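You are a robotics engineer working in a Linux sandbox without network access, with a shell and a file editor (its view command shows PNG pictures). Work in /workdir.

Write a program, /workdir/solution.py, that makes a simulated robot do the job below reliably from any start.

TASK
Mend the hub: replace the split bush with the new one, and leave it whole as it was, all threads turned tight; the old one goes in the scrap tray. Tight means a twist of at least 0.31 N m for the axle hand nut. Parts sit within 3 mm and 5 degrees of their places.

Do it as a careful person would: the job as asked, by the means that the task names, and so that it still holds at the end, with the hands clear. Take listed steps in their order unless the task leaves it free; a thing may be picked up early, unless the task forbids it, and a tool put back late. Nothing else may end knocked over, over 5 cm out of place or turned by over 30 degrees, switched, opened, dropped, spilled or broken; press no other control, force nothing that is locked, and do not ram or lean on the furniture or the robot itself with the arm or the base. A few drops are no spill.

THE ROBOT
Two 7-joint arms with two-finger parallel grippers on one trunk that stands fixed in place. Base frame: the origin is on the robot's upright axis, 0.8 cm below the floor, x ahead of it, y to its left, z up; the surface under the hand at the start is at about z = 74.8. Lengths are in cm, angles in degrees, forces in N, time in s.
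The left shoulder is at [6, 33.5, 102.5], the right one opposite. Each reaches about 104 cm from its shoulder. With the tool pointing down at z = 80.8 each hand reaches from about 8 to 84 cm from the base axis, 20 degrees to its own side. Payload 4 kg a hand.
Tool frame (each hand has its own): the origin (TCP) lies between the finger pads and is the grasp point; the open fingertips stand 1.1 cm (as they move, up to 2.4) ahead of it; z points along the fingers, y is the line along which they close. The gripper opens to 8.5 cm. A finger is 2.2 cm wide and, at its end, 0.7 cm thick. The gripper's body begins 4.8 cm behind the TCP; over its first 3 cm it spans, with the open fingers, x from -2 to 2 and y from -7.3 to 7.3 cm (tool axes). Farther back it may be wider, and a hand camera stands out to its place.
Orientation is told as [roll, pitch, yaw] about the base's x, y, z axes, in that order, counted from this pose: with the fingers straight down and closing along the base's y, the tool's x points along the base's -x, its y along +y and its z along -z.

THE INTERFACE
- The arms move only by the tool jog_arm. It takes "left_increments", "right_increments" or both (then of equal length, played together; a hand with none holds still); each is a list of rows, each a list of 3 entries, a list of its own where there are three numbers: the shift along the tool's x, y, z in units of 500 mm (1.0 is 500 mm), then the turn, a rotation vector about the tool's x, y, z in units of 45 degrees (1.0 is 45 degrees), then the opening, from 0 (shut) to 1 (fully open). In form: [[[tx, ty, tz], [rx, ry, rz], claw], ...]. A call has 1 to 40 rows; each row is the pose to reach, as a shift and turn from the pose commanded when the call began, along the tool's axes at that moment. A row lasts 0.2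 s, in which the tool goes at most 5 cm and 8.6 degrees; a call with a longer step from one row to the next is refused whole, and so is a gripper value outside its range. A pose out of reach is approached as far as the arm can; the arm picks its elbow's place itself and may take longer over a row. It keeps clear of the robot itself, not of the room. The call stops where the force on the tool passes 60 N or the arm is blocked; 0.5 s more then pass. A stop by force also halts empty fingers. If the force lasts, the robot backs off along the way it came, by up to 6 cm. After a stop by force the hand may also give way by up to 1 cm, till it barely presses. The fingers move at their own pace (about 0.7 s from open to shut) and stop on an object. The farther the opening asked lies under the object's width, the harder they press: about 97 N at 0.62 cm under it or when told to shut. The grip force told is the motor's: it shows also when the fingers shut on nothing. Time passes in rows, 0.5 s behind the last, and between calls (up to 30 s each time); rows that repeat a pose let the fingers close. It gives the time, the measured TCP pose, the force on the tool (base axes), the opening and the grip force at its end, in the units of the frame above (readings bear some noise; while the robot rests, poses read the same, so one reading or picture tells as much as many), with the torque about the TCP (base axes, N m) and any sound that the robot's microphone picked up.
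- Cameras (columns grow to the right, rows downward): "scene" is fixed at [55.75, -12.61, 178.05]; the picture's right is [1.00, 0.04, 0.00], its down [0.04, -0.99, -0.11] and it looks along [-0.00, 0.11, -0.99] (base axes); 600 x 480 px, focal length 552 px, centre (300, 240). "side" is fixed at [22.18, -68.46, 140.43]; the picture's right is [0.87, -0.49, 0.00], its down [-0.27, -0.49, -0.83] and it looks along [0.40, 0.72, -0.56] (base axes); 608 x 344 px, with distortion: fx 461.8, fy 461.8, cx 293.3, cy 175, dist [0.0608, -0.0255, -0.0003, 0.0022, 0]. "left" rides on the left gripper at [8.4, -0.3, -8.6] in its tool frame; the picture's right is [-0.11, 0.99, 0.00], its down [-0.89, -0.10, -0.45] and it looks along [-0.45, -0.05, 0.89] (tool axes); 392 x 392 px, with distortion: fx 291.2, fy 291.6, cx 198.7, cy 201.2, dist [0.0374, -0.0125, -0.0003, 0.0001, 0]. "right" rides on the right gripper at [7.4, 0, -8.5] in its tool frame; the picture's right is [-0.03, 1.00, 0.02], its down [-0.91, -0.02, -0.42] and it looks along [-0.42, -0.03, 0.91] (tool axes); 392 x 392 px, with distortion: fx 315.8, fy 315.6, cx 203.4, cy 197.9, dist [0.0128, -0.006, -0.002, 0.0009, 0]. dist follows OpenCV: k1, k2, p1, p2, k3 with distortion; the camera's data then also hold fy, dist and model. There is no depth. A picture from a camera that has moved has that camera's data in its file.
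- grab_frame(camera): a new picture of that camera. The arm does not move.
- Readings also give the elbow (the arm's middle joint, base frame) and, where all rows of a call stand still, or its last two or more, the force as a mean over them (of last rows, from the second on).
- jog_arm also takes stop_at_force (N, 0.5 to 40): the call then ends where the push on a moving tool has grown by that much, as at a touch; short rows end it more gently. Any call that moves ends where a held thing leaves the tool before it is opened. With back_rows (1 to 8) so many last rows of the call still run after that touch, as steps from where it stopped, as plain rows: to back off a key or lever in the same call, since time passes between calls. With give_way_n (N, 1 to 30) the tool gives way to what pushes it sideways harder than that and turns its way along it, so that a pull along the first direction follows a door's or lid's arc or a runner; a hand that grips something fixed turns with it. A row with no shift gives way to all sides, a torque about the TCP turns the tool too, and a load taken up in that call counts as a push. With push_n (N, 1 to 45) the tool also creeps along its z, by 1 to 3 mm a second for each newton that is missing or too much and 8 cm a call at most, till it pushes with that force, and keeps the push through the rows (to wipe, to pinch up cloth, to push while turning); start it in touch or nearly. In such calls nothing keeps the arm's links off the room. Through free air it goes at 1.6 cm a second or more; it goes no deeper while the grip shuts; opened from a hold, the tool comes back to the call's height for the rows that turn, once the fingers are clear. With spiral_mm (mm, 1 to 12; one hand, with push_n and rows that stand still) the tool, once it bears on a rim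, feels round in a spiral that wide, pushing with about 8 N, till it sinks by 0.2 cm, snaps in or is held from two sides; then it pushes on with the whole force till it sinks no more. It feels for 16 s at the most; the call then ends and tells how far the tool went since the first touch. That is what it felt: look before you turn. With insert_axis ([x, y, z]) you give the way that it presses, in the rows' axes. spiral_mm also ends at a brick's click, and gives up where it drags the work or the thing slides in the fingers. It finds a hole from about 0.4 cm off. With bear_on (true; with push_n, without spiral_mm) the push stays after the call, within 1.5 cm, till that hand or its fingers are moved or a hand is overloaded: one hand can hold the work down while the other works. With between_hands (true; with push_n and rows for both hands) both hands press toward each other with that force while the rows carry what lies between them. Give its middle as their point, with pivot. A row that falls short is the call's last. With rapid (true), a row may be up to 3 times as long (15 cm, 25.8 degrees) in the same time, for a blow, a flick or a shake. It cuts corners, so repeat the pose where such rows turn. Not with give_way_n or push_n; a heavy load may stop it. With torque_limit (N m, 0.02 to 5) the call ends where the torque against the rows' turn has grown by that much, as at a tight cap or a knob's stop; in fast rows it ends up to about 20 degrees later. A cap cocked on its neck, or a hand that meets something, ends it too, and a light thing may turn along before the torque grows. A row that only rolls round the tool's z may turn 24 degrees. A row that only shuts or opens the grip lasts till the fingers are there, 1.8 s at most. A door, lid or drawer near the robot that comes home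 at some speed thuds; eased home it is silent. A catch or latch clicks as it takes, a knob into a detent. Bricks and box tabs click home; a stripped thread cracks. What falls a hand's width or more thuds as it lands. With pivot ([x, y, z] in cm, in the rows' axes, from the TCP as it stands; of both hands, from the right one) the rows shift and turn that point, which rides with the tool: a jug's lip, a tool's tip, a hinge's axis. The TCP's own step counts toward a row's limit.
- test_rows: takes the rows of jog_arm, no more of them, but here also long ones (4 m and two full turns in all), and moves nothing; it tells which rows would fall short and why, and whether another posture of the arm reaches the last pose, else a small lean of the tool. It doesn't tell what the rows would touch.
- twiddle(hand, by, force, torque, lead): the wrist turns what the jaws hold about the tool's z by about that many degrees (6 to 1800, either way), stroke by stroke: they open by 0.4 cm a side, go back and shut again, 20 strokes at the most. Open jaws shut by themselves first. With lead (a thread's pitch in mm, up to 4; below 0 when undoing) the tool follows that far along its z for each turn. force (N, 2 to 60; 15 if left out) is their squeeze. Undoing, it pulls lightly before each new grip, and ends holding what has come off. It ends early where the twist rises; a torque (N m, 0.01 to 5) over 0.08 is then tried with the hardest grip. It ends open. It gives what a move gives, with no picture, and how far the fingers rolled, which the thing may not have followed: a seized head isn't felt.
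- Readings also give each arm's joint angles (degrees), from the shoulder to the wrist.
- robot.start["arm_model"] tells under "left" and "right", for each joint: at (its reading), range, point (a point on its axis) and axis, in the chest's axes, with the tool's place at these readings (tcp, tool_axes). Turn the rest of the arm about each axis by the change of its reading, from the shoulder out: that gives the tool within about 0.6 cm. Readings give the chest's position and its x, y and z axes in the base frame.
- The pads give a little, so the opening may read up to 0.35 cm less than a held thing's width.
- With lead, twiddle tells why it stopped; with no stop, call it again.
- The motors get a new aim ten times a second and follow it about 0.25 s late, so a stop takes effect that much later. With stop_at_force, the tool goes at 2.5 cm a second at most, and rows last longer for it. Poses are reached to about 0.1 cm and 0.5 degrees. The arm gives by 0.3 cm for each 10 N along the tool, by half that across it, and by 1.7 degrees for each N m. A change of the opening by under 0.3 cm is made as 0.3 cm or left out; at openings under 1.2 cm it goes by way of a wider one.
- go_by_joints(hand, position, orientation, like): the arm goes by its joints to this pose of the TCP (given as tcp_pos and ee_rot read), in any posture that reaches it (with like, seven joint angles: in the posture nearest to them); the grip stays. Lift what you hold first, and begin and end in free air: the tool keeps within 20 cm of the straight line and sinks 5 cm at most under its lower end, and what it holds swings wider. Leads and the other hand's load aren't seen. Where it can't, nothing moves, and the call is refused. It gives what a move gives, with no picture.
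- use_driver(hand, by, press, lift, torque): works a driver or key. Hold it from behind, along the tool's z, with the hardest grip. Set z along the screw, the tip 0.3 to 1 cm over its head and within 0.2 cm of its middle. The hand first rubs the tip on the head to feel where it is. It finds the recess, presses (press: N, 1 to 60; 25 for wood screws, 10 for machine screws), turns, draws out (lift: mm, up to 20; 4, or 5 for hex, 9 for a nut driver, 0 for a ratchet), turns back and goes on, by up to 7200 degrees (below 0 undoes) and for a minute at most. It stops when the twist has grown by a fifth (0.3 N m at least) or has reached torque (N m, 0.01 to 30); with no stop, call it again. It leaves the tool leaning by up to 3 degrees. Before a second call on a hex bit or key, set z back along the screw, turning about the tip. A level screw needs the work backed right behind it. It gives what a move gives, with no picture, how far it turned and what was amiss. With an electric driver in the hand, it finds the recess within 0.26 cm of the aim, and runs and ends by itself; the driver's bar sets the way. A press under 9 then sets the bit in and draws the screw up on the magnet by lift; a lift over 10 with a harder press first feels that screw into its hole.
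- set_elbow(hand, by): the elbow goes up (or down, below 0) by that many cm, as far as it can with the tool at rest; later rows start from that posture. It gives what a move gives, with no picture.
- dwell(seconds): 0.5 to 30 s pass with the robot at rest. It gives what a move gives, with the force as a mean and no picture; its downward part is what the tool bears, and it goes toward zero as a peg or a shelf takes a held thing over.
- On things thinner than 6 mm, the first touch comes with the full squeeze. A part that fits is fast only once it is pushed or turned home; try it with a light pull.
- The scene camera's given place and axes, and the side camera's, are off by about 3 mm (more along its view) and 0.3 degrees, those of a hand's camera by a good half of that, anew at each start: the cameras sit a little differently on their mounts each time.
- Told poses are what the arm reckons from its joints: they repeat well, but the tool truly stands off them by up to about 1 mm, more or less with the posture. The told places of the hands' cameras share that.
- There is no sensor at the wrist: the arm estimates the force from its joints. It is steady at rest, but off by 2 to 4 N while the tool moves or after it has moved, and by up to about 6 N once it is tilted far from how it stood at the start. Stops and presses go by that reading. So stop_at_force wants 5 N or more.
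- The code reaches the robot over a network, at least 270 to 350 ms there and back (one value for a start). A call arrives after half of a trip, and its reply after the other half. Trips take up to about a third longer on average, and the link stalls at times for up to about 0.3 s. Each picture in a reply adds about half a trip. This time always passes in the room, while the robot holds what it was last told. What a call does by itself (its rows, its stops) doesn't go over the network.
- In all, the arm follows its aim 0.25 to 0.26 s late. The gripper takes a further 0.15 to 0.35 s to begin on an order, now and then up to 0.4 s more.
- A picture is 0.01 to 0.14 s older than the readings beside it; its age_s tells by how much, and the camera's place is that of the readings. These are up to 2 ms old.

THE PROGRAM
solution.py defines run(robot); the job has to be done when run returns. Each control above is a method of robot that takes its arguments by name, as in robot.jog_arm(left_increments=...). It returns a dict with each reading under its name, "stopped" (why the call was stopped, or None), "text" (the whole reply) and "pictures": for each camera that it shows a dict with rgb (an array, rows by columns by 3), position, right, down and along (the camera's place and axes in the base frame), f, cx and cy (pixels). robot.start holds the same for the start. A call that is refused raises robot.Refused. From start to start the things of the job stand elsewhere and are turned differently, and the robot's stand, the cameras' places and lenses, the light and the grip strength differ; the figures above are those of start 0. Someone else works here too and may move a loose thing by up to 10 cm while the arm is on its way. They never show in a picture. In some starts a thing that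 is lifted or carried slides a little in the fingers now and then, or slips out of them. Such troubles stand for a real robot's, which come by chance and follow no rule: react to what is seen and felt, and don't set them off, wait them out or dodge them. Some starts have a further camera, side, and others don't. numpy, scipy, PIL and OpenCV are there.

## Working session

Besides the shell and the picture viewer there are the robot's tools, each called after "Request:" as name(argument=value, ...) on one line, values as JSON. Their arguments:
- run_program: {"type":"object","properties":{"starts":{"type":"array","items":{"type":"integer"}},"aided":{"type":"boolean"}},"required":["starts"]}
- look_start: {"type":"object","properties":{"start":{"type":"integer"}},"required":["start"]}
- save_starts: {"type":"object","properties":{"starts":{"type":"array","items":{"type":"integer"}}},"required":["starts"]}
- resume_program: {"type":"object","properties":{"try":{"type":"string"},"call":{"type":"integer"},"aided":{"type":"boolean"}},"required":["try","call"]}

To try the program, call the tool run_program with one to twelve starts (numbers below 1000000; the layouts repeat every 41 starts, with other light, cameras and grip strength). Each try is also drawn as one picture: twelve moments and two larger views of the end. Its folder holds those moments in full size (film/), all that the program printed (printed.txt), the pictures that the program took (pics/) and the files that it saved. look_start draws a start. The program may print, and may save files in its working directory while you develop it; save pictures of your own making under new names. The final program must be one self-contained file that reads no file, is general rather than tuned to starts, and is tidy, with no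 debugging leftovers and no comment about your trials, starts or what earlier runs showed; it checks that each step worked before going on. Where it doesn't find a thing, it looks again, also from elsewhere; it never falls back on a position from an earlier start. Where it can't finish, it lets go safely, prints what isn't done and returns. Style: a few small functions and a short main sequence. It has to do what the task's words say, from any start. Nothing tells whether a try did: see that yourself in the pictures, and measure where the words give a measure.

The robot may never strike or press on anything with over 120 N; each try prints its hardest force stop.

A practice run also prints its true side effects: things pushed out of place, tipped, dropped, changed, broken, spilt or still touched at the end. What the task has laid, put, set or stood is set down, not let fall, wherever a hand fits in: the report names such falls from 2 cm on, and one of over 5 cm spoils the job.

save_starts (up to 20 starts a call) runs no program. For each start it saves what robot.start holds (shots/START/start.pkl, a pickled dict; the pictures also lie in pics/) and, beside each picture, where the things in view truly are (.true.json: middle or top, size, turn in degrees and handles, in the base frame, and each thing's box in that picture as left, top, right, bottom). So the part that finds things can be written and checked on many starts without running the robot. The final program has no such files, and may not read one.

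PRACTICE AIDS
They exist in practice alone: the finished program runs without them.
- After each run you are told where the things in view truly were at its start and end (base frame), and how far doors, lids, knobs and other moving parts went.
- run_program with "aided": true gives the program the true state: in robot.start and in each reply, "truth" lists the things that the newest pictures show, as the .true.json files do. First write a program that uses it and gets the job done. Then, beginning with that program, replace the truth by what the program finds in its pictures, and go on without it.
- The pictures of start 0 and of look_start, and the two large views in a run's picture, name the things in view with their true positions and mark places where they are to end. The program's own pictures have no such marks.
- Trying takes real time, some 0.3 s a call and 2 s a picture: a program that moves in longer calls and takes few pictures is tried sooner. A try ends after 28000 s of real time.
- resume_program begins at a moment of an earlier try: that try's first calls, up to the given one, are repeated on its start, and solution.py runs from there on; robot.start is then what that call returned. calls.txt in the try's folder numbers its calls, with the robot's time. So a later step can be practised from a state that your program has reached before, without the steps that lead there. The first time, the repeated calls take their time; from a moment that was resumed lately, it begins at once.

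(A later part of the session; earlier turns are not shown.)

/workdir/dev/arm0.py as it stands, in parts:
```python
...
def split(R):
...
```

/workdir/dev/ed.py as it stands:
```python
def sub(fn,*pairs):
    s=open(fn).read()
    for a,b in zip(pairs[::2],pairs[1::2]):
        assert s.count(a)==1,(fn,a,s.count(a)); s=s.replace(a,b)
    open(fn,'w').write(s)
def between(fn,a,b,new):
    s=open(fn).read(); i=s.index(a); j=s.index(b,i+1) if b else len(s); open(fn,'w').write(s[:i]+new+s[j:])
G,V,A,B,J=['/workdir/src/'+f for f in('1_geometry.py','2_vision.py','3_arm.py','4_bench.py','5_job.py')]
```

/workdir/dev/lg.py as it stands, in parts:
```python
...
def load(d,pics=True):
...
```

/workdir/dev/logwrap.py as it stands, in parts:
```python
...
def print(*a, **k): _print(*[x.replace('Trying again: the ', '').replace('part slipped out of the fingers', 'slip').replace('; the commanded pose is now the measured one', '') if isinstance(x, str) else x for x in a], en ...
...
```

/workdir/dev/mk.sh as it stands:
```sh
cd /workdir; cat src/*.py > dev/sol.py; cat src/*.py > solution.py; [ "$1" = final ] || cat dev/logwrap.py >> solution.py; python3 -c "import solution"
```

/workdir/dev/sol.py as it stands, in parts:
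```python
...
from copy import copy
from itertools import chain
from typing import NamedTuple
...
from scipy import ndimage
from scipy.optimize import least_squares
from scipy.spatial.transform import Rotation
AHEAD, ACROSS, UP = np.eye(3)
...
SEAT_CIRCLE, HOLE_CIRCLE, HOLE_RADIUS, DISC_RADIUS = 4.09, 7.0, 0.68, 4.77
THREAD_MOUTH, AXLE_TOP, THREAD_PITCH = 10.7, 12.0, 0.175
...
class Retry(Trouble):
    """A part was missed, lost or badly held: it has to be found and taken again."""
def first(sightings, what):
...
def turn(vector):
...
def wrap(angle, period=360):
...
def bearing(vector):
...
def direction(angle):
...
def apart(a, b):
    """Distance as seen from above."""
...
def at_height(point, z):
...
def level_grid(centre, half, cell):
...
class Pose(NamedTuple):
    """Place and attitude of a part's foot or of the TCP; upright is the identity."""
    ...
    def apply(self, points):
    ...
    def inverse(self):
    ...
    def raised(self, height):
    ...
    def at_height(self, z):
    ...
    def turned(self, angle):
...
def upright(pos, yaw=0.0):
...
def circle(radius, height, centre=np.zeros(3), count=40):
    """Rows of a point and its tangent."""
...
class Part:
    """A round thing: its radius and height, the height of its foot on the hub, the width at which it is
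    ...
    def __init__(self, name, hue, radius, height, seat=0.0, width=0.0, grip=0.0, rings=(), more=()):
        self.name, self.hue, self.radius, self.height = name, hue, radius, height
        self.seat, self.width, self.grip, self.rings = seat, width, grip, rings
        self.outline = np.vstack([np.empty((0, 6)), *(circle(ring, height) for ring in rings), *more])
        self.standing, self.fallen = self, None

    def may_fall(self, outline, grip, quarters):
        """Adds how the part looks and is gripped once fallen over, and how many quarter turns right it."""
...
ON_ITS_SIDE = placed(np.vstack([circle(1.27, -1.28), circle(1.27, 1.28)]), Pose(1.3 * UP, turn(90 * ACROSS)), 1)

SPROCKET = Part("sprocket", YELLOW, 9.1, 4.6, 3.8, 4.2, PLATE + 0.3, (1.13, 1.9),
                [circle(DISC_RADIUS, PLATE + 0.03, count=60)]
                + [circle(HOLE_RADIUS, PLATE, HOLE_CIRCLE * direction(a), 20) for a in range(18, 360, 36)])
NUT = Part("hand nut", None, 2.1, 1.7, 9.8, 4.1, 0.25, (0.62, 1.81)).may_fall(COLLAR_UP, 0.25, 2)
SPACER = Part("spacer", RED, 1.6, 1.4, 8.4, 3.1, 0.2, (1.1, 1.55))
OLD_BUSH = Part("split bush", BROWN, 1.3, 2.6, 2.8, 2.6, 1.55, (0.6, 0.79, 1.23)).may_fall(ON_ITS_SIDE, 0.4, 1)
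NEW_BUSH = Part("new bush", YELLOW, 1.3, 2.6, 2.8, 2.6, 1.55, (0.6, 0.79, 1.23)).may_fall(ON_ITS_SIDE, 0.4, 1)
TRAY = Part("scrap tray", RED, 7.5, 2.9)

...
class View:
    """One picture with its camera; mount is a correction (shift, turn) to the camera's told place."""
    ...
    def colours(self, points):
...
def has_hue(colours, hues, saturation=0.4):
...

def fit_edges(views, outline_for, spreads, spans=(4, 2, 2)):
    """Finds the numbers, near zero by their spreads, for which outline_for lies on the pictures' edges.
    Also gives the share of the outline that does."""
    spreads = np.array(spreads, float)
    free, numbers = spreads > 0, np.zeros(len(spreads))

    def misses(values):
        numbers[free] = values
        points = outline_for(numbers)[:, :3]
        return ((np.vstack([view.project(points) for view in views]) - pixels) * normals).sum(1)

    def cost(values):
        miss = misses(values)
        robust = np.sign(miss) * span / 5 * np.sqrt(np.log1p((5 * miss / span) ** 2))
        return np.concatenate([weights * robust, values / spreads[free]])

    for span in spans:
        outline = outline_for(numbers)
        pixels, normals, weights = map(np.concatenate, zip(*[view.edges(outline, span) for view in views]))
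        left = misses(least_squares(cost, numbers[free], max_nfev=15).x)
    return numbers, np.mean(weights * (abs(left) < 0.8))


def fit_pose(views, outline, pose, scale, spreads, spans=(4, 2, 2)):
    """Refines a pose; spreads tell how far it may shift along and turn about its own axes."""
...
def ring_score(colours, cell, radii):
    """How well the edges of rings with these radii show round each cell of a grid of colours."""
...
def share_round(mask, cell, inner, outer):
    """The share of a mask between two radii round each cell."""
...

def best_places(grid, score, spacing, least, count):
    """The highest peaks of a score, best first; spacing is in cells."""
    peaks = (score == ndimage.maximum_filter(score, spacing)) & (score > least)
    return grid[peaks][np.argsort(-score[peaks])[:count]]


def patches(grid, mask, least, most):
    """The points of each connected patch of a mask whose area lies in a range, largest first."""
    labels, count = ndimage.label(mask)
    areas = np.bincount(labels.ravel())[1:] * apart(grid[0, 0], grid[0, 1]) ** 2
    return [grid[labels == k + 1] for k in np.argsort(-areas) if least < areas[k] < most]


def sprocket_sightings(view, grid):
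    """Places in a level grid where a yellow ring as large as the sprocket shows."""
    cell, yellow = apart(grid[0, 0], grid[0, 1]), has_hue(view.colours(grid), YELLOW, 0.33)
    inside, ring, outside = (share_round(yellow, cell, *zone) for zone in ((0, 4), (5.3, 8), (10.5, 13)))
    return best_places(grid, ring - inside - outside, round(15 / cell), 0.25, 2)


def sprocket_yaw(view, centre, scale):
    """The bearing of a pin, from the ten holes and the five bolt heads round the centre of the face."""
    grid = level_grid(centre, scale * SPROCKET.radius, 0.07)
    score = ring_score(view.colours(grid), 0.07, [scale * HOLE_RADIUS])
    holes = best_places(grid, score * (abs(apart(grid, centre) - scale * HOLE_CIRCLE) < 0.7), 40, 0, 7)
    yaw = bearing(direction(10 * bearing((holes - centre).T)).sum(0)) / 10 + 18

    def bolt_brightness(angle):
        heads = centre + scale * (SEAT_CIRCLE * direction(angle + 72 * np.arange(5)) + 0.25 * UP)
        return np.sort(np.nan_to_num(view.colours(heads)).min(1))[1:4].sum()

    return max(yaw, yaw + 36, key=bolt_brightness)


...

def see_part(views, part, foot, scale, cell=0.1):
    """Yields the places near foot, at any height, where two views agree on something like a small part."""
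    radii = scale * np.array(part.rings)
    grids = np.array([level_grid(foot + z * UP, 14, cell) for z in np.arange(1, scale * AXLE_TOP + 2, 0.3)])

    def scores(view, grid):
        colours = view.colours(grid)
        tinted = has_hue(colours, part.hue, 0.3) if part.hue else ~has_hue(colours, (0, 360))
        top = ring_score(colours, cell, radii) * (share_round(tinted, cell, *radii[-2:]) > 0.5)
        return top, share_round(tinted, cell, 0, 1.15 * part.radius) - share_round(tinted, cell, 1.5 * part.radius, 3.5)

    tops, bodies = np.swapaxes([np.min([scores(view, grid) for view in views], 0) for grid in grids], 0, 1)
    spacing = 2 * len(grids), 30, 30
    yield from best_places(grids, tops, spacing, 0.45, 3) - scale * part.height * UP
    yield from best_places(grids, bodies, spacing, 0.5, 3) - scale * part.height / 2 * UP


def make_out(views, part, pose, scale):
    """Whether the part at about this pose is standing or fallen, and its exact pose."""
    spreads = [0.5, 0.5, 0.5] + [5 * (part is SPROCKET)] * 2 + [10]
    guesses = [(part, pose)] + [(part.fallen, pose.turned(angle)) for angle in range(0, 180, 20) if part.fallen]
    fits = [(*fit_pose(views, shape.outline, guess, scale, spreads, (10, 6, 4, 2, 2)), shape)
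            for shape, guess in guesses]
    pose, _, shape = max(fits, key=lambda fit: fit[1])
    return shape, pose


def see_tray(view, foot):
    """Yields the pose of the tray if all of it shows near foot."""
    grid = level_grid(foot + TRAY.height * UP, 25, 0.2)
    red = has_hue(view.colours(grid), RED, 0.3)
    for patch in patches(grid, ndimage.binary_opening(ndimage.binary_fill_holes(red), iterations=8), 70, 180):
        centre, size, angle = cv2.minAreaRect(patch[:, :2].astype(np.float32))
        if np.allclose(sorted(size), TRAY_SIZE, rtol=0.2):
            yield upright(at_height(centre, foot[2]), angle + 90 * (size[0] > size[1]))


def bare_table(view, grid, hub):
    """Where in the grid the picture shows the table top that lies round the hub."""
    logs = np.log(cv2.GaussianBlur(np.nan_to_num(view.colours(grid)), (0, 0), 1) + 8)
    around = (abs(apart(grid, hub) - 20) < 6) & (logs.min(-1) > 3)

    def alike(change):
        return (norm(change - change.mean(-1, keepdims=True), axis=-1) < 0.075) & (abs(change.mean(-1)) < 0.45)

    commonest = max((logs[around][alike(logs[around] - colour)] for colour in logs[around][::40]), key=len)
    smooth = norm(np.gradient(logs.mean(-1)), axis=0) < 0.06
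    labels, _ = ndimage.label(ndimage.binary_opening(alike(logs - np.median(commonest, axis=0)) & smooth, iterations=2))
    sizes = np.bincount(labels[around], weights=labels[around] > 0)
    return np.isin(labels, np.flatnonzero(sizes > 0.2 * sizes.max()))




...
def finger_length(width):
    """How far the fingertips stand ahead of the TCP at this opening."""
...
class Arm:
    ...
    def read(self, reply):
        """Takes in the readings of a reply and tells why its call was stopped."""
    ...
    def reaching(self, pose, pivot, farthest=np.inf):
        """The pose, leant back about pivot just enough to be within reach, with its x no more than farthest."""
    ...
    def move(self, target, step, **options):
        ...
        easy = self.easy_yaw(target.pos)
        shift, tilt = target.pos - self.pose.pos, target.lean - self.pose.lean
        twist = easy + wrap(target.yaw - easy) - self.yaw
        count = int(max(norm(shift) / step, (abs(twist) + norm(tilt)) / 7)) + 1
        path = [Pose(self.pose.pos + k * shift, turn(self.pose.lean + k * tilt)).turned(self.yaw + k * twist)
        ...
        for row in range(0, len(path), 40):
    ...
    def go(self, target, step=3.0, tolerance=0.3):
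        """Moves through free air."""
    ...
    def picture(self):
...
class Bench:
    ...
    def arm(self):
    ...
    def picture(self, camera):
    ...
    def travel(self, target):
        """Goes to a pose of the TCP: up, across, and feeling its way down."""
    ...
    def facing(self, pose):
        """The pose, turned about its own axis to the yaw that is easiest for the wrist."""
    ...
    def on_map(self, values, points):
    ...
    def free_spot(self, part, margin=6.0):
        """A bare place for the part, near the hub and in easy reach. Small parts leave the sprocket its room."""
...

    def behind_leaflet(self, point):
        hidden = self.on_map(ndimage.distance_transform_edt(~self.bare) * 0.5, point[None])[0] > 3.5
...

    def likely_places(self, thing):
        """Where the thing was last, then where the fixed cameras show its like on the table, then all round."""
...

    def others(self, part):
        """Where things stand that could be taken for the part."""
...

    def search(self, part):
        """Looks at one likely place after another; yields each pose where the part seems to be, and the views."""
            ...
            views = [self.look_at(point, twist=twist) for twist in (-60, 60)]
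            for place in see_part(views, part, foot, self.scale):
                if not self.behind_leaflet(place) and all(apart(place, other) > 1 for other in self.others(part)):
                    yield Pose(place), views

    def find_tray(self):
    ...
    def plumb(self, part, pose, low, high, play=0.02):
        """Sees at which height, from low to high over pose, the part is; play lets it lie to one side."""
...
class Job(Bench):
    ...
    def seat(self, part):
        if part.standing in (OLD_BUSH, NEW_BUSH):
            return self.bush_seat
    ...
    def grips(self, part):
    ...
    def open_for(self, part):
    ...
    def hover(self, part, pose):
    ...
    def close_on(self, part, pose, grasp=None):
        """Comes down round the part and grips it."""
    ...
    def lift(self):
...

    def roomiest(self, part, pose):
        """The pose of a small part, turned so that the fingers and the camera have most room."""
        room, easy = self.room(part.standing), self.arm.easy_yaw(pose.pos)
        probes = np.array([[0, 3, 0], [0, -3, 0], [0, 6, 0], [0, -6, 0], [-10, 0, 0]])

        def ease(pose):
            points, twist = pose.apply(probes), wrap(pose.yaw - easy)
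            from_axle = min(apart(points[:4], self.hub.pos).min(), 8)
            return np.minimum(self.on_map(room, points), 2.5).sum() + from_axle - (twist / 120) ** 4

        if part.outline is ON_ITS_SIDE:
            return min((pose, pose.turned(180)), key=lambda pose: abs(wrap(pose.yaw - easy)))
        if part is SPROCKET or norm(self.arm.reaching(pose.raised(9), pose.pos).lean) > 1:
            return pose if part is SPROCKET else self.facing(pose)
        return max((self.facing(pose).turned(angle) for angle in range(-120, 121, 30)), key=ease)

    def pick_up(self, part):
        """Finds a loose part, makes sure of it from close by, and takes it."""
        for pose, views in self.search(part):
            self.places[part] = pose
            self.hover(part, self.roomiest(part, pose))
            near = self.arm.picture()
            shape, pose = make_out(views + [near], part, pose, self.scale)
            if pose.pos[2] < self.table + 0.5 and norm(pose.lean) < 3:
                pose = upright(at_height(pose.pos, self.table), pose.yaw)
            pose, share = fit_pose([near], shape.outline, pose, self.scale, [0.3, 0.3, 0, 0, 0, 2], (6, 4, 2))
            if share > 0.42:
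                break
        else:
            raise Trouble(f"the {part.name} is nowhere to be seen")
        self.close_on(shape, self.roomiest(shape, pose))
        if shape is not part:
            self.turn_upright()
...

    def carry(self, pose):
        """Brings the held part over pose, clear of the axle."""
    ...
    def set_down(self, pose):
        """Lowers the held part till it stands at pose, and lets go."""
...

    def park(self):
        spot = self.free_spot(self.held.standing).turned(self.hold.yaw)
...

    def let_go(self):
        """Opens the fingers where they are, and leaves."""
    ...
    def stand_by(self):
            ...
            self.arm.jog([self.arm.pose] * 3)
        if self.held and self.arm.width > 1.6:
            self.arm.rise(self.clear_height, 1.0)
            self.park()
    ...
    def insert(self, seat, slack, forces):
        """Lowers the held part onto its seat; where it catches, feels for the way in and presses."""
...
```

View /workdir/pics/m.png

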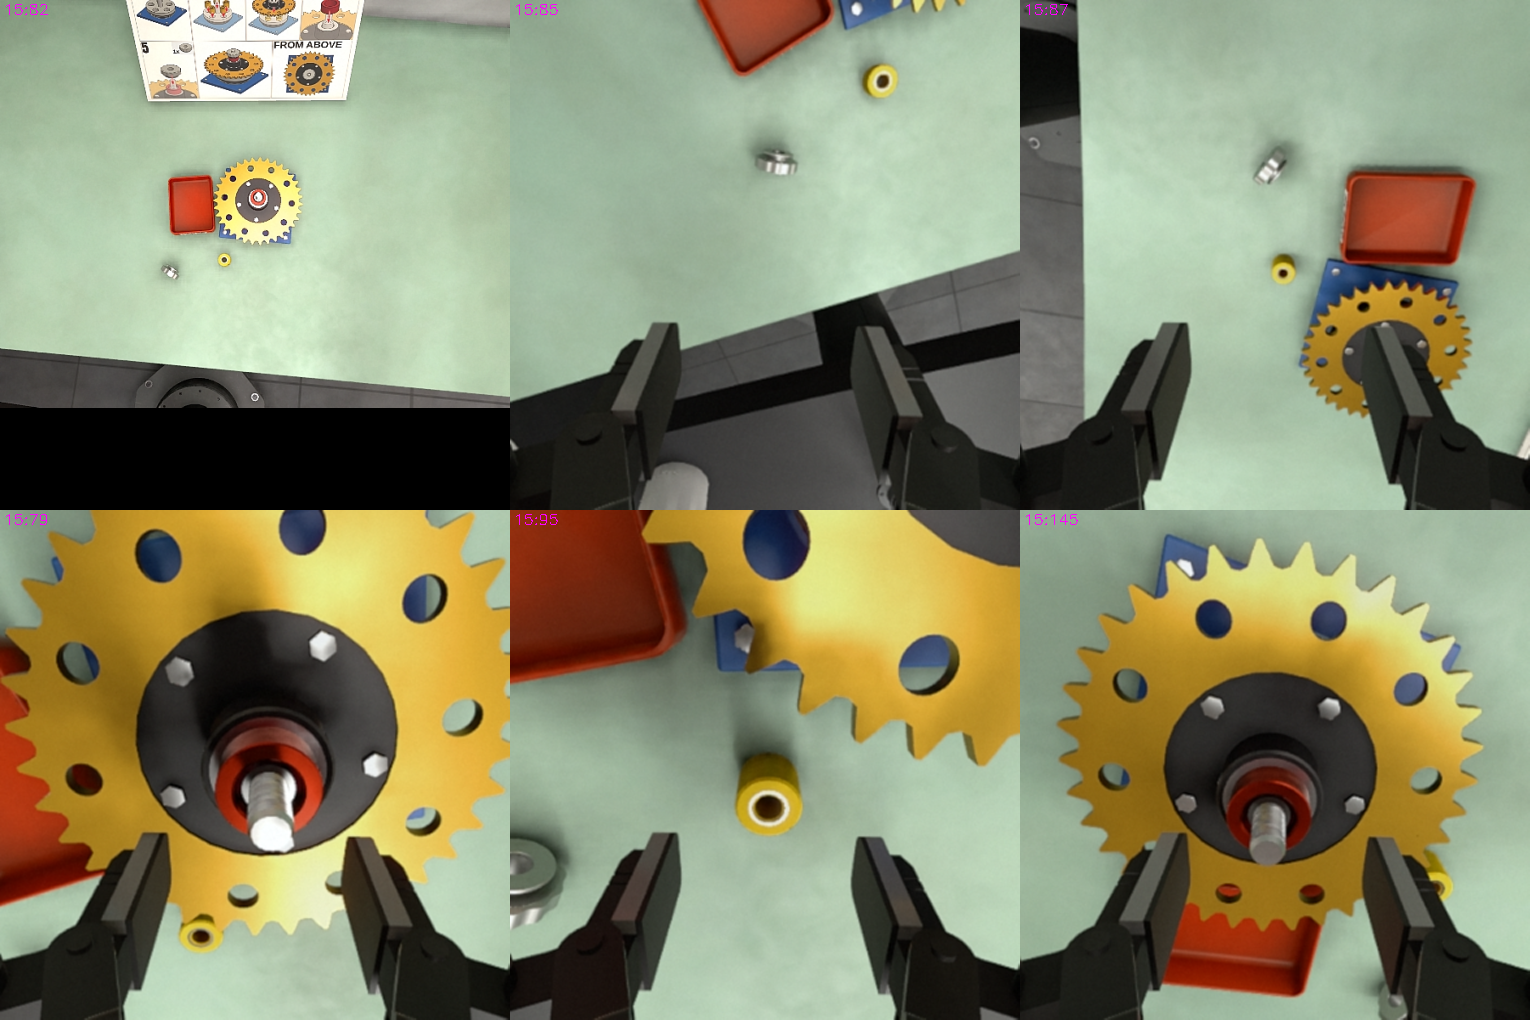

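```bash
cd /workdir && cat > dev/e13.py <<'E'
import sys,glob; sys.path.insert(0,'dev')
from lg import *
from sol import *
for d in sorted(glob.glob('runs/019_*')+glob.glob('runs/020_*')):
    L=load(d); out=[]
    for i,(n,kw,r,st) in enumerate(L):
        if n=='grab_frame' and kw['camera'] in('left','right') and 'pick_up' in st and 'plumb' not in st and 'look_at' not in st:
            F=[x for x in r.get('notes',[]) if 'share' in x]
            if not F: continue
            b=F[-1]; p=np.array(b['pos']); sc=r['job']['scale']
            T=[t for t in r['truth'] if 'centre' in t]; t=min(T,key=lambda t:np.linalg.norm((np.array(t['centre'])-p)*[1,1,.3]))
            part={'bush':NEW_BUSH,'axle spacer':SPACER,'axle hand nut':NUT,'split bush':OLD_BUSH}.get(t['name'])
            if not part: continue
            v=View(r['pictures'][kw['camera']],r['job']['mount'])
            a,c=part.rings[-2:]
            pts=np.vstack([circle(a+k*(c-a),part.height)[:,:3] for k in(.25,.5,.75)])*sc+p
            col=v.colours(pts); g=(has_hue(col,part.hue,.3) if part.hue else ~has_hue(col,(0,360))).mean()
            out.append(f"{i}{t['name'][-3:]} {b['share']}/{g:.2f}")
    print(d[5:],'; '.join(out))
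E
python3 dev/e13.py
```

```text
019_start12 173ush 0.69/1.00; 236cer 0.66/1.00; 266nut 0.82/1.00
019_start14 173ush 0.77/1.00; 241cer 0.82/1.00; 270nut 0.89/1.00Traceback (most recent call last):
  File "/workdir/dev/e13.py", line 11, in <module>
    T=[t for t in r['truth'] if 'centre' in t]; t=min(T,key=lambda t:np.linalg.norm((np.array(t['centre'])-p)*[1,1,.3]))
                                                  ~~~^^^^^^^^^^^^^^^^^^^^^^^^^^^^^^^^^^^^^^^^^^^^^^^^^^^^^^^^^^^^^^^^^^^
ValueError: min() iterable argument is empty
```

```bash
cd /workdir && sed -i "s/T=\[t for t in r\['truth'\] if 'centre' in t\]; /T=[t for t in r['truth'] if 'centre' in t]\n            if not T: continue\n            /" dev/e13.py && python3 dev/e13.py; python3 dev/lg.py 019_start19 200 230 | grep PIC;  python3 dev/lg.py 019_start15 305 325 | grep PIC; python3 - <<'E'
import sys; sys.path.insert(0,'dev')
from lg import *
L=load('020_start15'); print(L[85][2]['truth'])
E
```

```text
019_start12 173ush 0.69/1.00; 236cer 0.66/1.00; 266nut 0.82/1.00
019_start14 173ush 0.77/1.00; 241cer 0.82/1.00; 270nut 0.89/1.00
019_start15 104cer 0.85/1.00; 196ush 0.92/1.00; 258cer 0.86/1.00; 288nut 0.0/1.00; 298nut 0.96/1.00
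019_start16 189ush 0.77/1.00; 252cer 0.51/1.00; 281nut 0.88/1.00
019_start17 193ush 0.77/1.00; 258cer 0.84/1.00; 289nut 0.98/1.00
019_start18 178ush 0.91/1.00; 242cer 0.95/1.00; 272nut 0.93/1.00
019_start19 196ush 0.93/1.00
019_start20 171ush 0.84/1.00; 232cer 0.98/1.00; 261nut 0.99/1.00
019_start21 166ush 0.93/1.00; 229cer 0.99/1.00; 248cer 1.0/1.00; 279nut 0.96/1.00
019_start22 161ush 0.93/1.00; 228cer 1.0/1.00; 257nut 0.02/1.00; 268nut 0.99/1.00
019_start23 
019_start4 191ush 0.88/1.00; 257cer 0.65/1.00; 286nut 0.96/1.00
020_start15 95ush 0.52/0.42; 112ush 0.33/0.54; 128ush 0.29/0.68
020_start19 
020_start23 169ush 0.93/1.00; 257cer 0.73/1.00; 288nut 0.9/1.00
020_start24 164ush 0.75/1.00; 230cer 0.49/1.00; 262nut 0.88/1.00
200 fit>pick_up>close_on>plumb PIC ri 57.36,-13.5,74.19 ln 0,0 sh 0.79
203 t>pick_up>lift>held_pose>plumb PIC ri 57.44,-13.45,90.33 ln -0,-0 sh 0.8
211 fit>pick_up>search>look_at PIC ri
212 fit>pick_up>roomiest>room PIC sc
216 fit>pick_up PIC ri 58.63,-24.28,74.19 ln 0,0 sh 0.27
217 fit>pick_up>roomiest>room PIC sc
221 fit>pick_up PIC ri 63.26,-24.3,74.19 ln 0,0 sh 0.25
224 t>pick_up>search>likely_places PIC sc
225 t>pick_up>search>likely_places PIC si
227 fit>pick_up>search>look_at PIC ri
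228 fit>pick_up>roomiest>room PIC sc
305 t>pick_up>lift>held_pose>plumb PIC ri 44.21,-20.97,91.21 ln -0,-0 sh 0.94
313 fit>pick_up>search>look_at PIC ri
314 fit>pick_up>roomiest>room PIC sc
318 fit>pick_up PIC ri 52.55,-21.01,74.22 ln 0,0 sh 0.62
322 fit>pick_up>close_on>plumb PIC ri 52.56,-20.95,74.22 ln 0,0 sh 0.4
325 t>pick_up>lift>held_pose>plumb PIC ri 52.61,-20.93,90.73 ln 0,-0.1 sh 0.39
[{'name': 'bush', 'centre': [52.8, -5.9, 75.5], 'size': [2.6, 2.5, 2.6], 'yaw': 146.0, 'tilt': 0, 'foot_top_z': [74.2, 76.8]}, {'name': 'pinned sprocket', 'centre': [65.6, -11.4, 80.3], 'size': [18.0, 18.1, 4.6], 'yaw': -87.0, 'tilt': 0, 'foot_top_z': [78.0, 82.6]}, {'name': 'axle spacer', 'centre': [65.6, -11.3, 83.3], 'size': [3.2, 3.0, 1.4], 'yaw': -87.0, 'tilt': 0, 'foot_top_z': [82.6, 84.0]}, {'name': 'axle hand nut', 'centre': [48.8, 4.9, 76.3], 'size': [4.2, 4.2, 1.7], 'yaw': 64.0, 'tilt': 90, 'foot_top_z': [73.7, 78.8]}, {'name': 'cush scrap', 'top': [63.5, 2.8, 74.6], 'size': [8.9, 11.7], 'yaw': -78.0}, {'name': 'scrap tray', 'centre': [63.5, 2.8, 75.7], 'size': [9.5, 12.3, 2.9], 'yaw': -78.0, 'tilt': 0, 'foot_top_z': [74.2, 77.1]}]
```

```bash
cd /workdir && cat > /tmp/e.py <<'E'
import sys; sys.path.insert(0,'dev')
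from ed import *
between(G,"        self.standing, self.fallen = self, None","SPROCKET = Part",'''        self.standing = self

    def lying(self):
        """The part as it is gripped by its two faces when it lies on its side."""
        part = copy(self)
        part.width, part.grip = self.height, self.radius - 0.9
        return part


PLATE = 2.6  # the sprocket's face over the ends of its pins
COLLAR_UP = np.vstack([circle(0.62, 1.7), circle(1.5, 1.7)])  # the outline of the nut when upside down

''')
sub(G,".may_fall(COLLAR_UP, 0.25, 2)","")
s=open(G).read().replace(".may_fall(ON_ITS_SIDE, 0.4, 1)","").rstrip('\n')+'\n\n\n'; open(G,'w').write(s)
sub(V,'''def fit_edges(''','''def has_tint(colours, part):
    return has_hue(colours, part.hue, 0.3) if part.hue else ~has_hue(colours, (0, 360))


def alike(change, shade):
    """Whether a change in the logarithms of a colour is no more than so much shade."""
    return (norm(change - change.mean(-1, keepdims=True), axis=-1) < 0.075) & (abs(change.mean(-1)) < shade)


def body_mask(colours, part, cell):
    """Where a grid of colours has the part's tint and stands out from what lies round it."""
    usual = cv2.medianBlur(np.nan_to_num(colours).astype(np.uint8), 2 * round(5 / cell) + 1)
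    mask = has_tint(colours, part) & ~alike(np.nan_to_num(np.log((colours + 8) / (usual + 8.0))), 0.25)
    return ndimage.binary_fill_holes(ndimage.binary_closing(mask, iterations=2))


def fit_edges(''')
between(V,"def see_part(","def see_tray(",'''def see_part(views, part, foot, scale, cell=0.1):
    """Yields the places near foot, at any height, where the views agree on a small part's top or on its body."""
    rings, radius = scale * np.array(part.rings), scale * part.radius
    grids = np.array([level_grid(foot + z * UP, 14, cell) for z in np.arange(1, scale * AXLE_TOP + 2, 0.3)])

    def top(colours):
        return ring_score(colours, cell, rings) * (share_round(has_tint(colours, part), cell, *rings[-2:]) > 0.6)

    def body(colours):
        mask = body_mask(colours, part, cell)
        return share_round(mask, cell, 0, radius) - share_round(mask, cell, 1.4 * radius, 2 * radius)

    for score, least, height in ((top, 0.5, part.height), (body, 0.3, part.height / 2)):
        scores = np.min([[score(view.colours(grid)) for grid in grids] for view in views], 0)
        yield from best_places(grids, scores, (2 * len(grids), 30, 30), least, 2) - scale * height * UP


def fit_lying(views, part, centre, scale, cell=0.1):
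    """Fits the silhouette of a part on its side. Gives the overlap and the pose, with y along the part's axis."""
    grid = level_grid(centre, 8, cell)
    masks = [body_mask(view.colours(grid), part, cell) & (apart(grid, centre) < 2 * part.radius) for view in views]
    rims = np.vstack([circle(part.radius, end * part.height) for end in (-0.5, 0.5)])[:, [0, 2, 1]] * scale

    def mismatch(numbers):
        points, overlaps = upright(numbers[:3], numbers[3]).apply(rims), []
        for view, mask in zip(views, masks):
            flat = view.eye + (points - view.eye) * (centre - view.eye)[2] / (points - view.eye)[:, 2:]
            hull = cv2.convexHull(np.int32((flat - grid[0, 0])[:, [1, 0]] * 16 / cell))
            drawn = cv2.fillConvexPoly(np.zeros(mask.shape, np.uint8), hull, 1, shift=4) > 0
            overlaps.append((drawn & mask).sum() / (1 + (drawn | mask).sum()))
        return 1 - np.mean(overlaps)

    starts = [np.append(centre, yaw) + np.eye(5, 4) * [0.4, 0.4, 0.8, 20] for yaw in range(0, 180, 30)]
    best = min((minimize(mismatch, start[-1], method="Nelder-Mead", options={"initial_simplex": start, "maxfev": 150})
                for start in starts), key=lambda fit: fit.fun)
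    return 1 - best.fun, upright(best.x[:3] - scale * part.radius * UP, best.x[3])


def make_out(views, part, rough, scale, table):
    """Yields the exact pose of the part, if that is what the views show, and the quarter turns that would right it.
    The last view is a close one."""
    def settled(pose):
        on_table = pose.pos[2] < table + 0.5 and norm(pose.lean) < 3
        return upright(at_height(pose.pos, table), pose.yaw) if on_table else pose

    def fit(outline):
        spreads = [0.5, 0.5, 0.5] + [7 * (part is SPROCKET)] * 3
        pose, _ = fit_pose(views, outline, rough, scale, spreads, (10, 6, 4, 2, 2))
        return fit_pose(views[-1:], outline, settled(pose), scale, np.multiply(spreads, [1, 1, 0, 0, 0, 1]), (6, 4, 2))

    faces = [(part.outline, 0)] + [(COLLAR_UP, 2)] * (part is NUT)
    pose, share, quarters = max(((*fit(outline), quarters) for outline, quarters in faces), key=lambda fit: fit[1])
    tint = has_tint(views[-1].colours(pose.apply(scale * circle(np.mean(part.rings[-2:]), part.height)[:, :3])), part)
    if share > (0.35 if part is SPACER else 0.5) and (part is SPROCKET or tint.mean() > 0.85):
        yield pose, quarters
    elif part is not SPROCKET:
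        overlap, pose = fit_lying(views, part, rough.pos + scale * part.height / 2 * UP, scale)
        if overlap > 0.6:
            yield settled(pose), 1


''')
between(V,"\n    def alike(change):","    commonest =","")
sub(V,"logs[around] - colour)]","logs[around] - colour, 0.45)]",
"""    labels, _ = ndimage.label(ndimage.binary_opening(alike(logs - np.median(commonest, axis=0)) & smooth, iterations=2))""",
"""    plain = alike(logs - np.median(commonest, axis=0), 0.45) & smooth
    labels, _ = ndimage.label(ndimage.binary_opening(plain, iterations=2))""")
s=open(V).read().rstrip('\n')+'\n'; open(V,'w').write(s)
sub(G,"import least_squares","import least_squares, minimize")
sub(A,"""        twist = easy + wrap(target.yaw - easy) - self.yaw
""","""        twist = easy + wrap(target.yaw - easy) - self.yaw  # never past the ends of the wrist's range
        twist = wrap(twist) if abs(wrap(twist)) < 10 else twist
""")
between(J,"    def roomiest(","    def carry(",'''    def roomiest(self, part, pose):
        """The pose of a small part, turned so that the fingers and the camera have most room."""
        if part is SPROCKET or norm(self.arm.reaching(pose.raised(9), pose.pos).lean) > 1:
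            return pose if part is SPROCKET else self.facing(pose)
        room, probes = self.room(part), np.array([[0, 3, 0], [0, -3, 0], [0, 6, 0], [0, -6, 0], [-10, 0, 0]])

        def ease(twist):
            points = self.facing(pose).turned(twist).apply(probes)
            from_axle = min(apart(points[:4], self.hub.pos).min(), 8)
            return np.minimum(self.on_map(room, points), 2.5).sum() + from_axle - (twist / 120) ** 4

        return self.facing(pose).turned(max(range(-120, 121, 30), key=ease))

    def close_looks(self, part):
        """Makes sure of each sighting of the part from close by."""
        for pose, views in self.search(part):
            self.places[part] = pose
            pose = self.roomiest(part, pose)
            with suppress(Retry):
                self.hover(part, pose)
            yield from make_out(views + [self.arm.picture()], part, pose, self.scale, self.table)

    def pick_up(self, part):
        pose, quarters = first(self.close_looks(part), f"the {part.name}")
        if quarters:
            self.turn_upright(part, pose, quarters)
            raise Retry(f"the {part.name} had fallen over")
        self.close_on(part, pose)
        self.hold = self.arm.pose.inverse() @ self.plumb(part, self.arm.pose @ self.hold, 0, 0, 0.3)
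        self.lift()

''')
between(J,"    def park(","    def let_go(",'''    def park(self, margin=6.0):
        spot = self.free_spot(self.held.standing, margin).turned(self.hold.yaw)
        self.carry(spot)
        self.set_down(spot)

    def turn_upright(self, part, pose, quarters):
        """Takes a fallen part to a roomy spot and rights it. For each quarter turn the hand grips it from low
        on one side and swings over to the other."""
        fallen = part.lying() if quarters == 1 else part
        self.hover(fallen, pose)
        self.close_on(fallen, pose)
        self.lift()
        self.park(14)
        spot = max((self.facing(Pose(at_height(self.places[part].pos, self.table))).turned(side) for side in (90, -90)),
                   key=lambda pose: apart(pose.apply(AHEAD), self.hub.pos))
        halves = self.scale * np.array([[part.radius, part.height / 2], [part.height / 2, part.radius]])
        for length, height in halves[-quarters:]:
            tips = Pose(1.2 * UP - min(length - 0.8, 0.95) * AHEAD, turn(60 * ACROSS))
            grasp = spot @ tips @ Pose(finger_length(part.width * self.scale) * UP)
            self.open_for(part)
            self.travel(grasp.raised(4.5))
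            self.close_on(part, spot @ Pose(height * UP - length * AHEAD, turn(90 * ACROSS)), grasp)
            self.arm.go(self.arm.pose.raised(5), 1.0)
            self.set_down(spot)

''')
sub(J,"""        if self.held and self.arm.width > 1.6:
""","""        on_axle = apart(self.arm.pose.pos, self.hub.pos) < 3
        if self.held and (self.grips(self.held) or self.arm.width > 1 and not on_axle):
""")
E
python3 /tmp/e.py && sh dev/mk.sh && cat > dev/e14.py <<'E'
# e14 RUN part i,j[,near] : candidates & make_out on logged views
import sys,time; sys.path.insert(0,'dev')
from lg import *
import sol
from sol import *
N={'nut':(NUT,'axle hand nut'),'spacer':(SPACER,'axle spacer'),'new':(NEW_BUSH,'bush'),'old':(OLD_BUSH,'split bush')}
bp=sol.best_places
def bp2(grid,score,spacing,least,count):
    r=bp(grid,score,spacing,least-.15,4)
    print('  peaks',[(p.round(1).tolist(),round(float(score[(grid==p).all(-1)][0]),2)) for p in r]); return bp(grid,score,spacing,least,count)
sol.best_places=bp2
T=[]
for a in sys.argv[1:]:
    run,name,ii=a.split(':'); L=load(run); part,tn=N[name]; ii=list(map(int,ii.split(','))); J=L[ii[0]][2]['job']
    vs=[View(L[i][2]['pictures'][J['side']],J['mount']) for i in ii]
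    tr=[t for t in L[ii[-1]][2]['truth'] if t['name']==tn]; tr=min(tr,key=lambda t:t['centre'][2]) if tr else None
    print(a,tr and (tr['centre'],tr['yaw'],tr['tilt']))
    foot=at_height(np.array(L[ii[0]][2][J['side']+'_tcp_pos']),J['table']); t0=time.time()
    C=list(see_part(vs[:2],part,foot,J['scale'])); print('  t',round(time.time()-t0,1))
    for c in C:
        o,p=fit_lying(vs,part,c+part.height/2*UP,J['scale'])
        print('  ',c.round(1),'lying',round(o,2),p.pos.round(2),round(p.yaw),'->',[(p.pos.round(2),q) for p,q in make_out(vs,part,Pose(c),J['scale'],J['table'])])
    if tr:
        g=level_grid(np.array(tr['centre']),8,.1)
        for v in vs:
            col=v.colours(g); m=body_mask(col,part,.1); im=cv2.resize(np.nan_to_num(col)[40:121,40:121,::-1].astype(np.uint8),None,fx=3,fy=3)
            cs,_=cv2.findContours(cv2.resize(m[40:121,40:121].astype(np.uint8),None,fx=3,fy=3,interpolation=0),cv2.RETR_LIST,1); cv2.drawContours(im,cs,-1,(255,0,255),1); T.append(im)
T+=[T[0]*0]*(-len(T)%6); cv2.imwrite('pics/m.png',np.vstack([np.hstack(T[k:k+6]) for k in range(0,len(T),6)]))
E
python3 dev/e14.py 020_start15:nut:85,87 020_start15:nut:89,91,95 020_start15:nut:139,141,145 019_start19:new:211,227 019_start15:nut:313,318 020_start24:spacer:223,225,230
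```

```text
020_start15:nut:85,87 ([48.8, 4.9, 76.3], 64.0, 90)
  peaks []
  peaks [([48.9, 5.3, 75.2], 0.7), ([49.0, 5.2, 75.2], 0.7), ([49.0, 5.3, 75.2], 0.7), ([52.8, -5.2, 77.3], 0.58)]
  t 5.8
   [48.9  5.3 74.4] lying 0.81 [48.99  5.18 72.67] 57 -> [(array([48.72,  4.98, 74.22]), 2)]
   [49.   5.2 74.4] lying 0.81 [49.03  5.26 72.94] 56 -> [(array([48.71,  4.99, 74.22]), 2)]
020_start15:nut:89,91,95 ([48.8, 4.9, 76.3], 64.0, 90)
  peaks [([52.7, -5.8, 78.5], 0.36)]
  peaks [([66.5, 5.3, 87.5], 0.62), ([52.4, -5.6, 75.2], 0.61), ([48.5, 5.4, 75.2], 0.55), ([59.1, -5.4, 75.5], 0.48)]
  t 5.4
   [66.5  5.3 86.7] lying 0.37 [65.12  3.32 87.66] 129 -> []
   [52.4 -5.6 74.4] lying 0.52 [52.94 -5.85 72.37] -161 -> []
020_start15:nut:139,141,145 ([48.8, 4.9, 76.3], 64.0, 90)
  peaks [([65.5, -11.6, 86.9], 0.47)]
  peaks [([66.2, -11.9, 86.9], 0.52), ([55.3, -7.2, 80.6], 0.48), ([55.6, -4.5, 75.8], 0.46), ([63.5, -12.7, 78.2], 0.44)]
  t 5.4
   [ 66.2 -11.9  86.1] lying 0.43 [ 67.11 -15.42  88.88] -164 -> []
   [55.3 -7.2 79.8] lying 0.39 [56.13 -8.66 80.32] 46 -> []
019_start19:new:211,227 ([56.2, -16.1, 75.5], 29.0, 90)
  peaks [([66.4, -9.5, 79.7], 0.93), ([69.3, -13.6, 80.0], 0.92), ([58.6, -24.5, 76.4], 0.63), ([63.2, -24.5, 76.7], 0.62)]
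  peaks [([56.2, -16.2, 75.5], 1.0), ([56.3, -16.2, 75.8], 1.0), ([56.3, -16.1, 75.8], 1.0), ([56.4, -16.2, 76.1], 1.0)]
  t 6.0
   [66.4 -9.5 77. ] lying 0.79 [66.3  -9.37 76.35] 136 -> [(array([66.31, -9.52, 77.32]), 0)]
   [ 69.3 -13.6  77.3] lying 0.79 [ 69.41 -13.68  76.31] 135 -> [(array([ 69.27, -13.6 ,  77.34]), 0)]
   [ 56.2 -16.2  74.1] lying 0.95 [ 56.28 -16.13  74.45] 29 -> [(array([ 56.27, -16.16,  74.19]), 1)]
   [ 56.3 -16.2  74.4] lying 0.96 [ 56.28 -16.14  74.39] 31 -> [(array([ 56.29, -16.13,  74.19]), 1)]
019_start15:nut:313,318 None
  peaks [([52.3, -21.1, 75.2], 0.79)]
  peaks [([53.2, -20.8, 75.2], 0.98), ([61.5, -19.9, 75.2], 0.22)]
  t 5.4
   [ 52.3 -21.1  73.5] lying 0.74 [ 53.31 -20.83  73.42] 136 -> [(array([ 52.55, -21.02,  74.22]), 2)]
   [ 53.2 -20.8  74.4] lying 0.74 [ 53.27 -20.78  73.39] 139 -> [(array([ 52.55, -21.02,  74.22]), 2)]
020_start24:spacer:223,225,230 ([50.5, -45.0, 74.5], -119.0, 0)
  peaks [([50.4, -45.1, 75.1], 0.92)]
  peaks [([50.4, -45.1, 75.1], 1.0)]
  t 4.7
   [ 50.4 -45.1  73.7] lying 0.71 [ 50.5  -44.99  73.15] 77 -> [(array([ 50.47, -44.98,  73.8 ]), 0)]
   [ 50.4 -45.1  74.4] lying 0.72 [ 50.46 -44.98  73.11] 77 -> [(array([ 50.47, -44.98,  73.8 ]), 0)]
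```

View /workdir/pics/m.png

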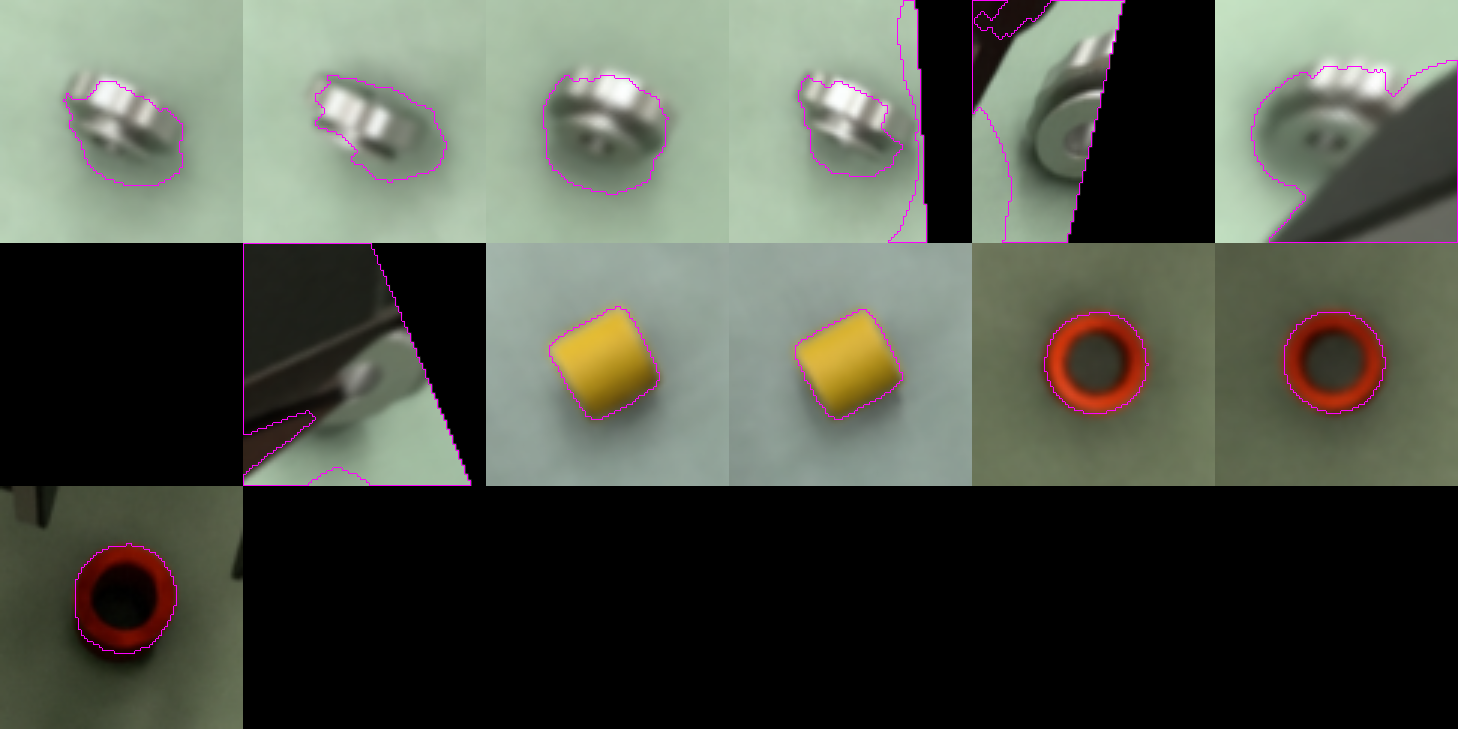

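```bash
cd /workdir && cat > /tmp/e.py <<'E'
import sys; sys.path.insert(0,'dev')
from ed import *
between(V,"def alike(","def fit_edges(",'''def alike(change):
    """Whether a change in the logarithms of a colour is no more than light and shade."""
    return (norm(change - change.mean(-1, keepdims=True), axis=-1) < 0.075) & (abs(change.mean(-1)) < 0.45)


def body_mask(colours, part, cell):
    """Where a grid has the part's tint and stands out: by its colour or, if it is bare steel, by its glints."""
    colours = np.nan_to_num(colours)
    if part.hue:
        usual = cv2.medianBlur(colours.astype(np.uint8), 2 * round(5 / cell) + 1)
        mask = ~alike(np.log((colours + 8) / (usual + 8.0)))
    else:
        light = np.log(colours.mean(-1) + 30)
        mask = abs(cv2.GaussianBlur(light, (0, 0), 0.06 / cell) - cv2.GaussianBlur(light, (0, 0), 0.2 / cell)) > 0.05
    disc = cv2.getStructuringElement(cv2.MORPH_ELLIPSE, (5, 5) if part.hue else (15, 15))
    return ndimage.binary_fill_holes(cv2.morphologyEx(np.uint8(mask & has_tint(colours, part)), cv2.MORPH_CLOSE, disc))


''')
sub(V,"logs[around] - colour, 0.45)]","logs[around] - colour)]","axis=0), 0.45) & smooth","axis=0)) & smooth")
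between(V,"def best_places(","def patches(",'''def best_places(grid, score, spacing, least):
    """Yields the peaks of a score, best first, that lie at least spacing apart as seen from above."""
    grid, score = grid[score > least], score[score > least]
    while len(grid):
        best = grid[score.argmax()]
        yield best
        rest = apart(grid, best) > spacing
        grid, score = grid[rest], score[rest]


''')
sub(V,"best_places(grid, ring - inside - outside, round(15 / cell), 0.25, 2)","islice(best_places(grid, ring - inside - outside, 9, 0.25), 2)",
"""    holes = best_places(grid, score * (abs(apart(grid, centre) - scale * HOLE_CIRCLE) < 0.7), 40, 0, 7)
    yaw = bearing(direction(10 * bearing((holes - centre).T)).sum(0)) / 10 + 18
""","""    holes = islice(best_places(grid, score * (abs(apart(grid, centre) - scale * HOLE_CIRCLE) < 0.7), 1.5, 0), 7)
    yaw = bearing(sum((direction(10 * bearing(hole - centre)) for hole in holes), np.zeros(3))) / 10 + 18
""",
"share_round(mask, cell, 0, radius) - share_round(mask, cell, 1.4 * radius, 2 * radius)","share_round(mask, cell, 0, 1.1 * radius) - share_round(mask, cell, 1.4 * radius, 2 * radius)",
"        yield from best_places(grids, scores, (2 * len(grids), 30, 30), least, 2) - scale * height * UP",
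"        yield from (place - scale * height * UP for place in best_places(grids, scores, 2, least))",
"def fit_lying(views, part, centre, scale, cell=0.1):","def fit_lying(views, part, centre, scale, table, cell=0.1):",
"        return 1 - np.mean(overlaps)","        return 1 - np.mean(overlaps) + max(table + scale * part.radius - numbers[2], 0)",
"part.height / 2 * UP, scale)","part.height / 2 * UP, scale, table)")
sub(G,"import chain","import chain, islice")
sub(B,"""            for place in see_part(views, part, foot, self.scale):
                if not self.behind_leaflet(place) and all(apart(place, other) > 1 for other in self.others(part)):
                    yield Pose(place), views
""","""            places = (place for place in see_part(views, part, foot, self.scale) if self.may_be(part, place))
            yield from ((Pose(place), views) for place in islice(places, 3))
""")
between(B,"    def behind_leaflet(","    def likely_places(","")
between(B,"    def others(","    def search(",'''    def may_be(self, part, place):
        """Rules out the places of things that could be taken for the part, and the pictures on the leaflet."""
        seats = self.hub.apply(self.scale * SEAT_CIRCLE * direction(np.arange(0, 360, 72)))
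        others = [pose.pos for thing, pose in self.places.items() if thing not in (part, TRAY)]
        others += [seat for seat in seats if part in BUSHES and apart(seat, self.bush_seat.pos) > 1]
        covered = self.on_map(ndimage.distance_transform_edt(~self.bare) * 0.5, place[None])[0] > 3.5
        behind = place[0] > self.hub.pos[0] + 8 and apart(place, self.hub.pos) > 15
        return all(apart(place, other) > 1.5 for other in others) and not (covered and behind)

''')
sub(G,"TRAY = Part(","BUSHES = OLD_BUSH, NEW_BUSH\nTRAY = Part(")
sub(J,"in (OLD_BUSH, NEW_BUSH):","in BUSHES:")
sub('dev/e14.py',"""def bp2(grid,score,spacing,least,count):
    r=bp(grid,score,spacing,least-.15,4)""","""def bp2(grid,score,spacing,least):
    r=islice(bp(grid,score,spacing,least-.1),4)""","return bp(grid,score,spacing,least,count)","return islice(bp(grid,score,spacing,least),2)","UP,J['scale'])","UP,J['scale'],J['table'])")
E
python3 /tmp/e.py && sh dev/mk.sh && python3 dev/e14.py 020_start15:nut:85,87 020_start15:nut:89,91 020_start24:nut:255,257,262 020_start23:nut:281,283,288 019_start19:new:211,227
```

```text
020_start15:nut:85,87 ([48.8, 4.9, 76.3], 64.0, 90)
  peaks []
  peaks [([63.2, 19.7, 86.3], 0.52), ([47.9, 5.0, 75.2], 0.33), ([49.7, 4.1, 75.2], 0.33), ([35.9, 0.1, 88.1], 0.32)]
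  t 4.6
   [63.2 19.7 85.5] lying 0.3 [65.33 21.84 74.35] 158 -> []
   [47.9  5.  74.4] lying 0.6 [48.63  4.73 74.23] 62 -> [(array([48.3 ,  4.27, 74.83]), 2)]
020_start15:nut:89,91 ([48.8, 4.9, 76.3], 64.0, 90)
  peaks []
  peaks [([61.1, -9.1, 88.1], 0.47), ([63.4, -9.8, 78.8], 0.47), ([59.9, -4.5, 75.5], 0.45), ([47.6, 5.6, 75.2], 0.44)]
  t 4.3
   [61.1 -9.1 87.3] lying 0.4 [60.38 -7.44 90.98] 2 -> []
   [63.4 -9.8 78. ] lying 0.54 [62.49 -8.97 82.94] 43 -> []
020_start24:nut:255,257,262 ([49.0, -33.9, 74.6], 102.0, 0)
  peaks [([49.0, -34.0, 75.7], 0.92)]
  peaks [([48.9, -34.0, 74.8], 0.94), ([62.9, -34.5, 87.7], 0.66), ([34.9, -19.9, 77.8], 0.45), ([34.9, -24.9, 80.2], 0.45)]
  t 4.3
   [ 49. -34.  74.] lying 0.63 [ 49.21 -34.49  73.81] 6 -> [(array([ 49.01, -33.91,  73.8 ]), 0)]
   [ 48.9 -34.   73.9] lying 0.63 [ 49.16 -34.4   73.82] 179 -> [(array([ 49.01, -33.91,  73.8 ]), 0)]
   [ 62.9 -34.5  86.8] lying 0.3 [ 62.19 -34.24  87.58] -6 -> []
020_start23:nut:281,283,288 ([47.1, -14.8, 74.0], -106.0, 0)
  peaks [([47.1, -14.9, 74.8], 0.92)]
  peaks [([47.2, -14.7, 74.8], 0.9), ([61.2, -13.6, 85.0], 0.52), ([57.0, -17.4, 76.6], 0.43), ([55.9, -15.7, 81.1], 0.33)]
  t 4.2
   [ 47.1 -14.9  73.1] lying 0.66 [ 47.26 -14.29  73.21] 178 -> [(array([ 47.08, -14.91,  73.2 ]), 0)]
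   [ 47.2 -14.7  74. ] lying 0.63 [ 47.22 -14.33  73.21] -175 -> [(array([ 47.08, -14.91,  73.2 ]), 0)]
   [ 61.2 -13.6  84.2] lying 0.31 [ 59.62 -13.3   87.05] 46 -> []
019_start19:new:211,227 ([56.2, -16.1, 75.5], 29.0, 90)
  peaks [([66.4, -9.5, 79.7], 0.93), ([69.3, -13.6, 80.0], 0.92), ([58.6, -24.5, 76.4], 0.63), ([63.2, -24.5, 76.7], 0.62)]
  peaks [([56.2, -16.2, 75.2], 0.99), ([69.4, -13.7, 78.2], 0.91), ([66.3, -9.4, 78.2], 0.91), ([58.1, -15.5, 82.7], 0.63)]
  t 5.5
   [66.4 -9.5 77. ] lying 0.79 [66.3  -9.37 76.35] 136 -> [(array([66.31, -9.52, 77.32]), 0)]
   [ 69.3 -13.6  77.3] lying 0.79 [ 69.41 -13.68  76.31] 135 -> [(array([ 69.27, -13.6 ,  77.34]), 0)]
   [ 56.2 -16.2  73.8] lying 0.96 [ 56.28 -16.15  74.42] 29 -> [(array([ 56.25, -16.14,  74.19]), 1)]
   [ 69.4 -13.7  76.8] lying 0.79 [ 69.4  -13.67  76.35] 107 -> [(array([ 69.27, -13.6 ,  77.3 ]), 0)]
```

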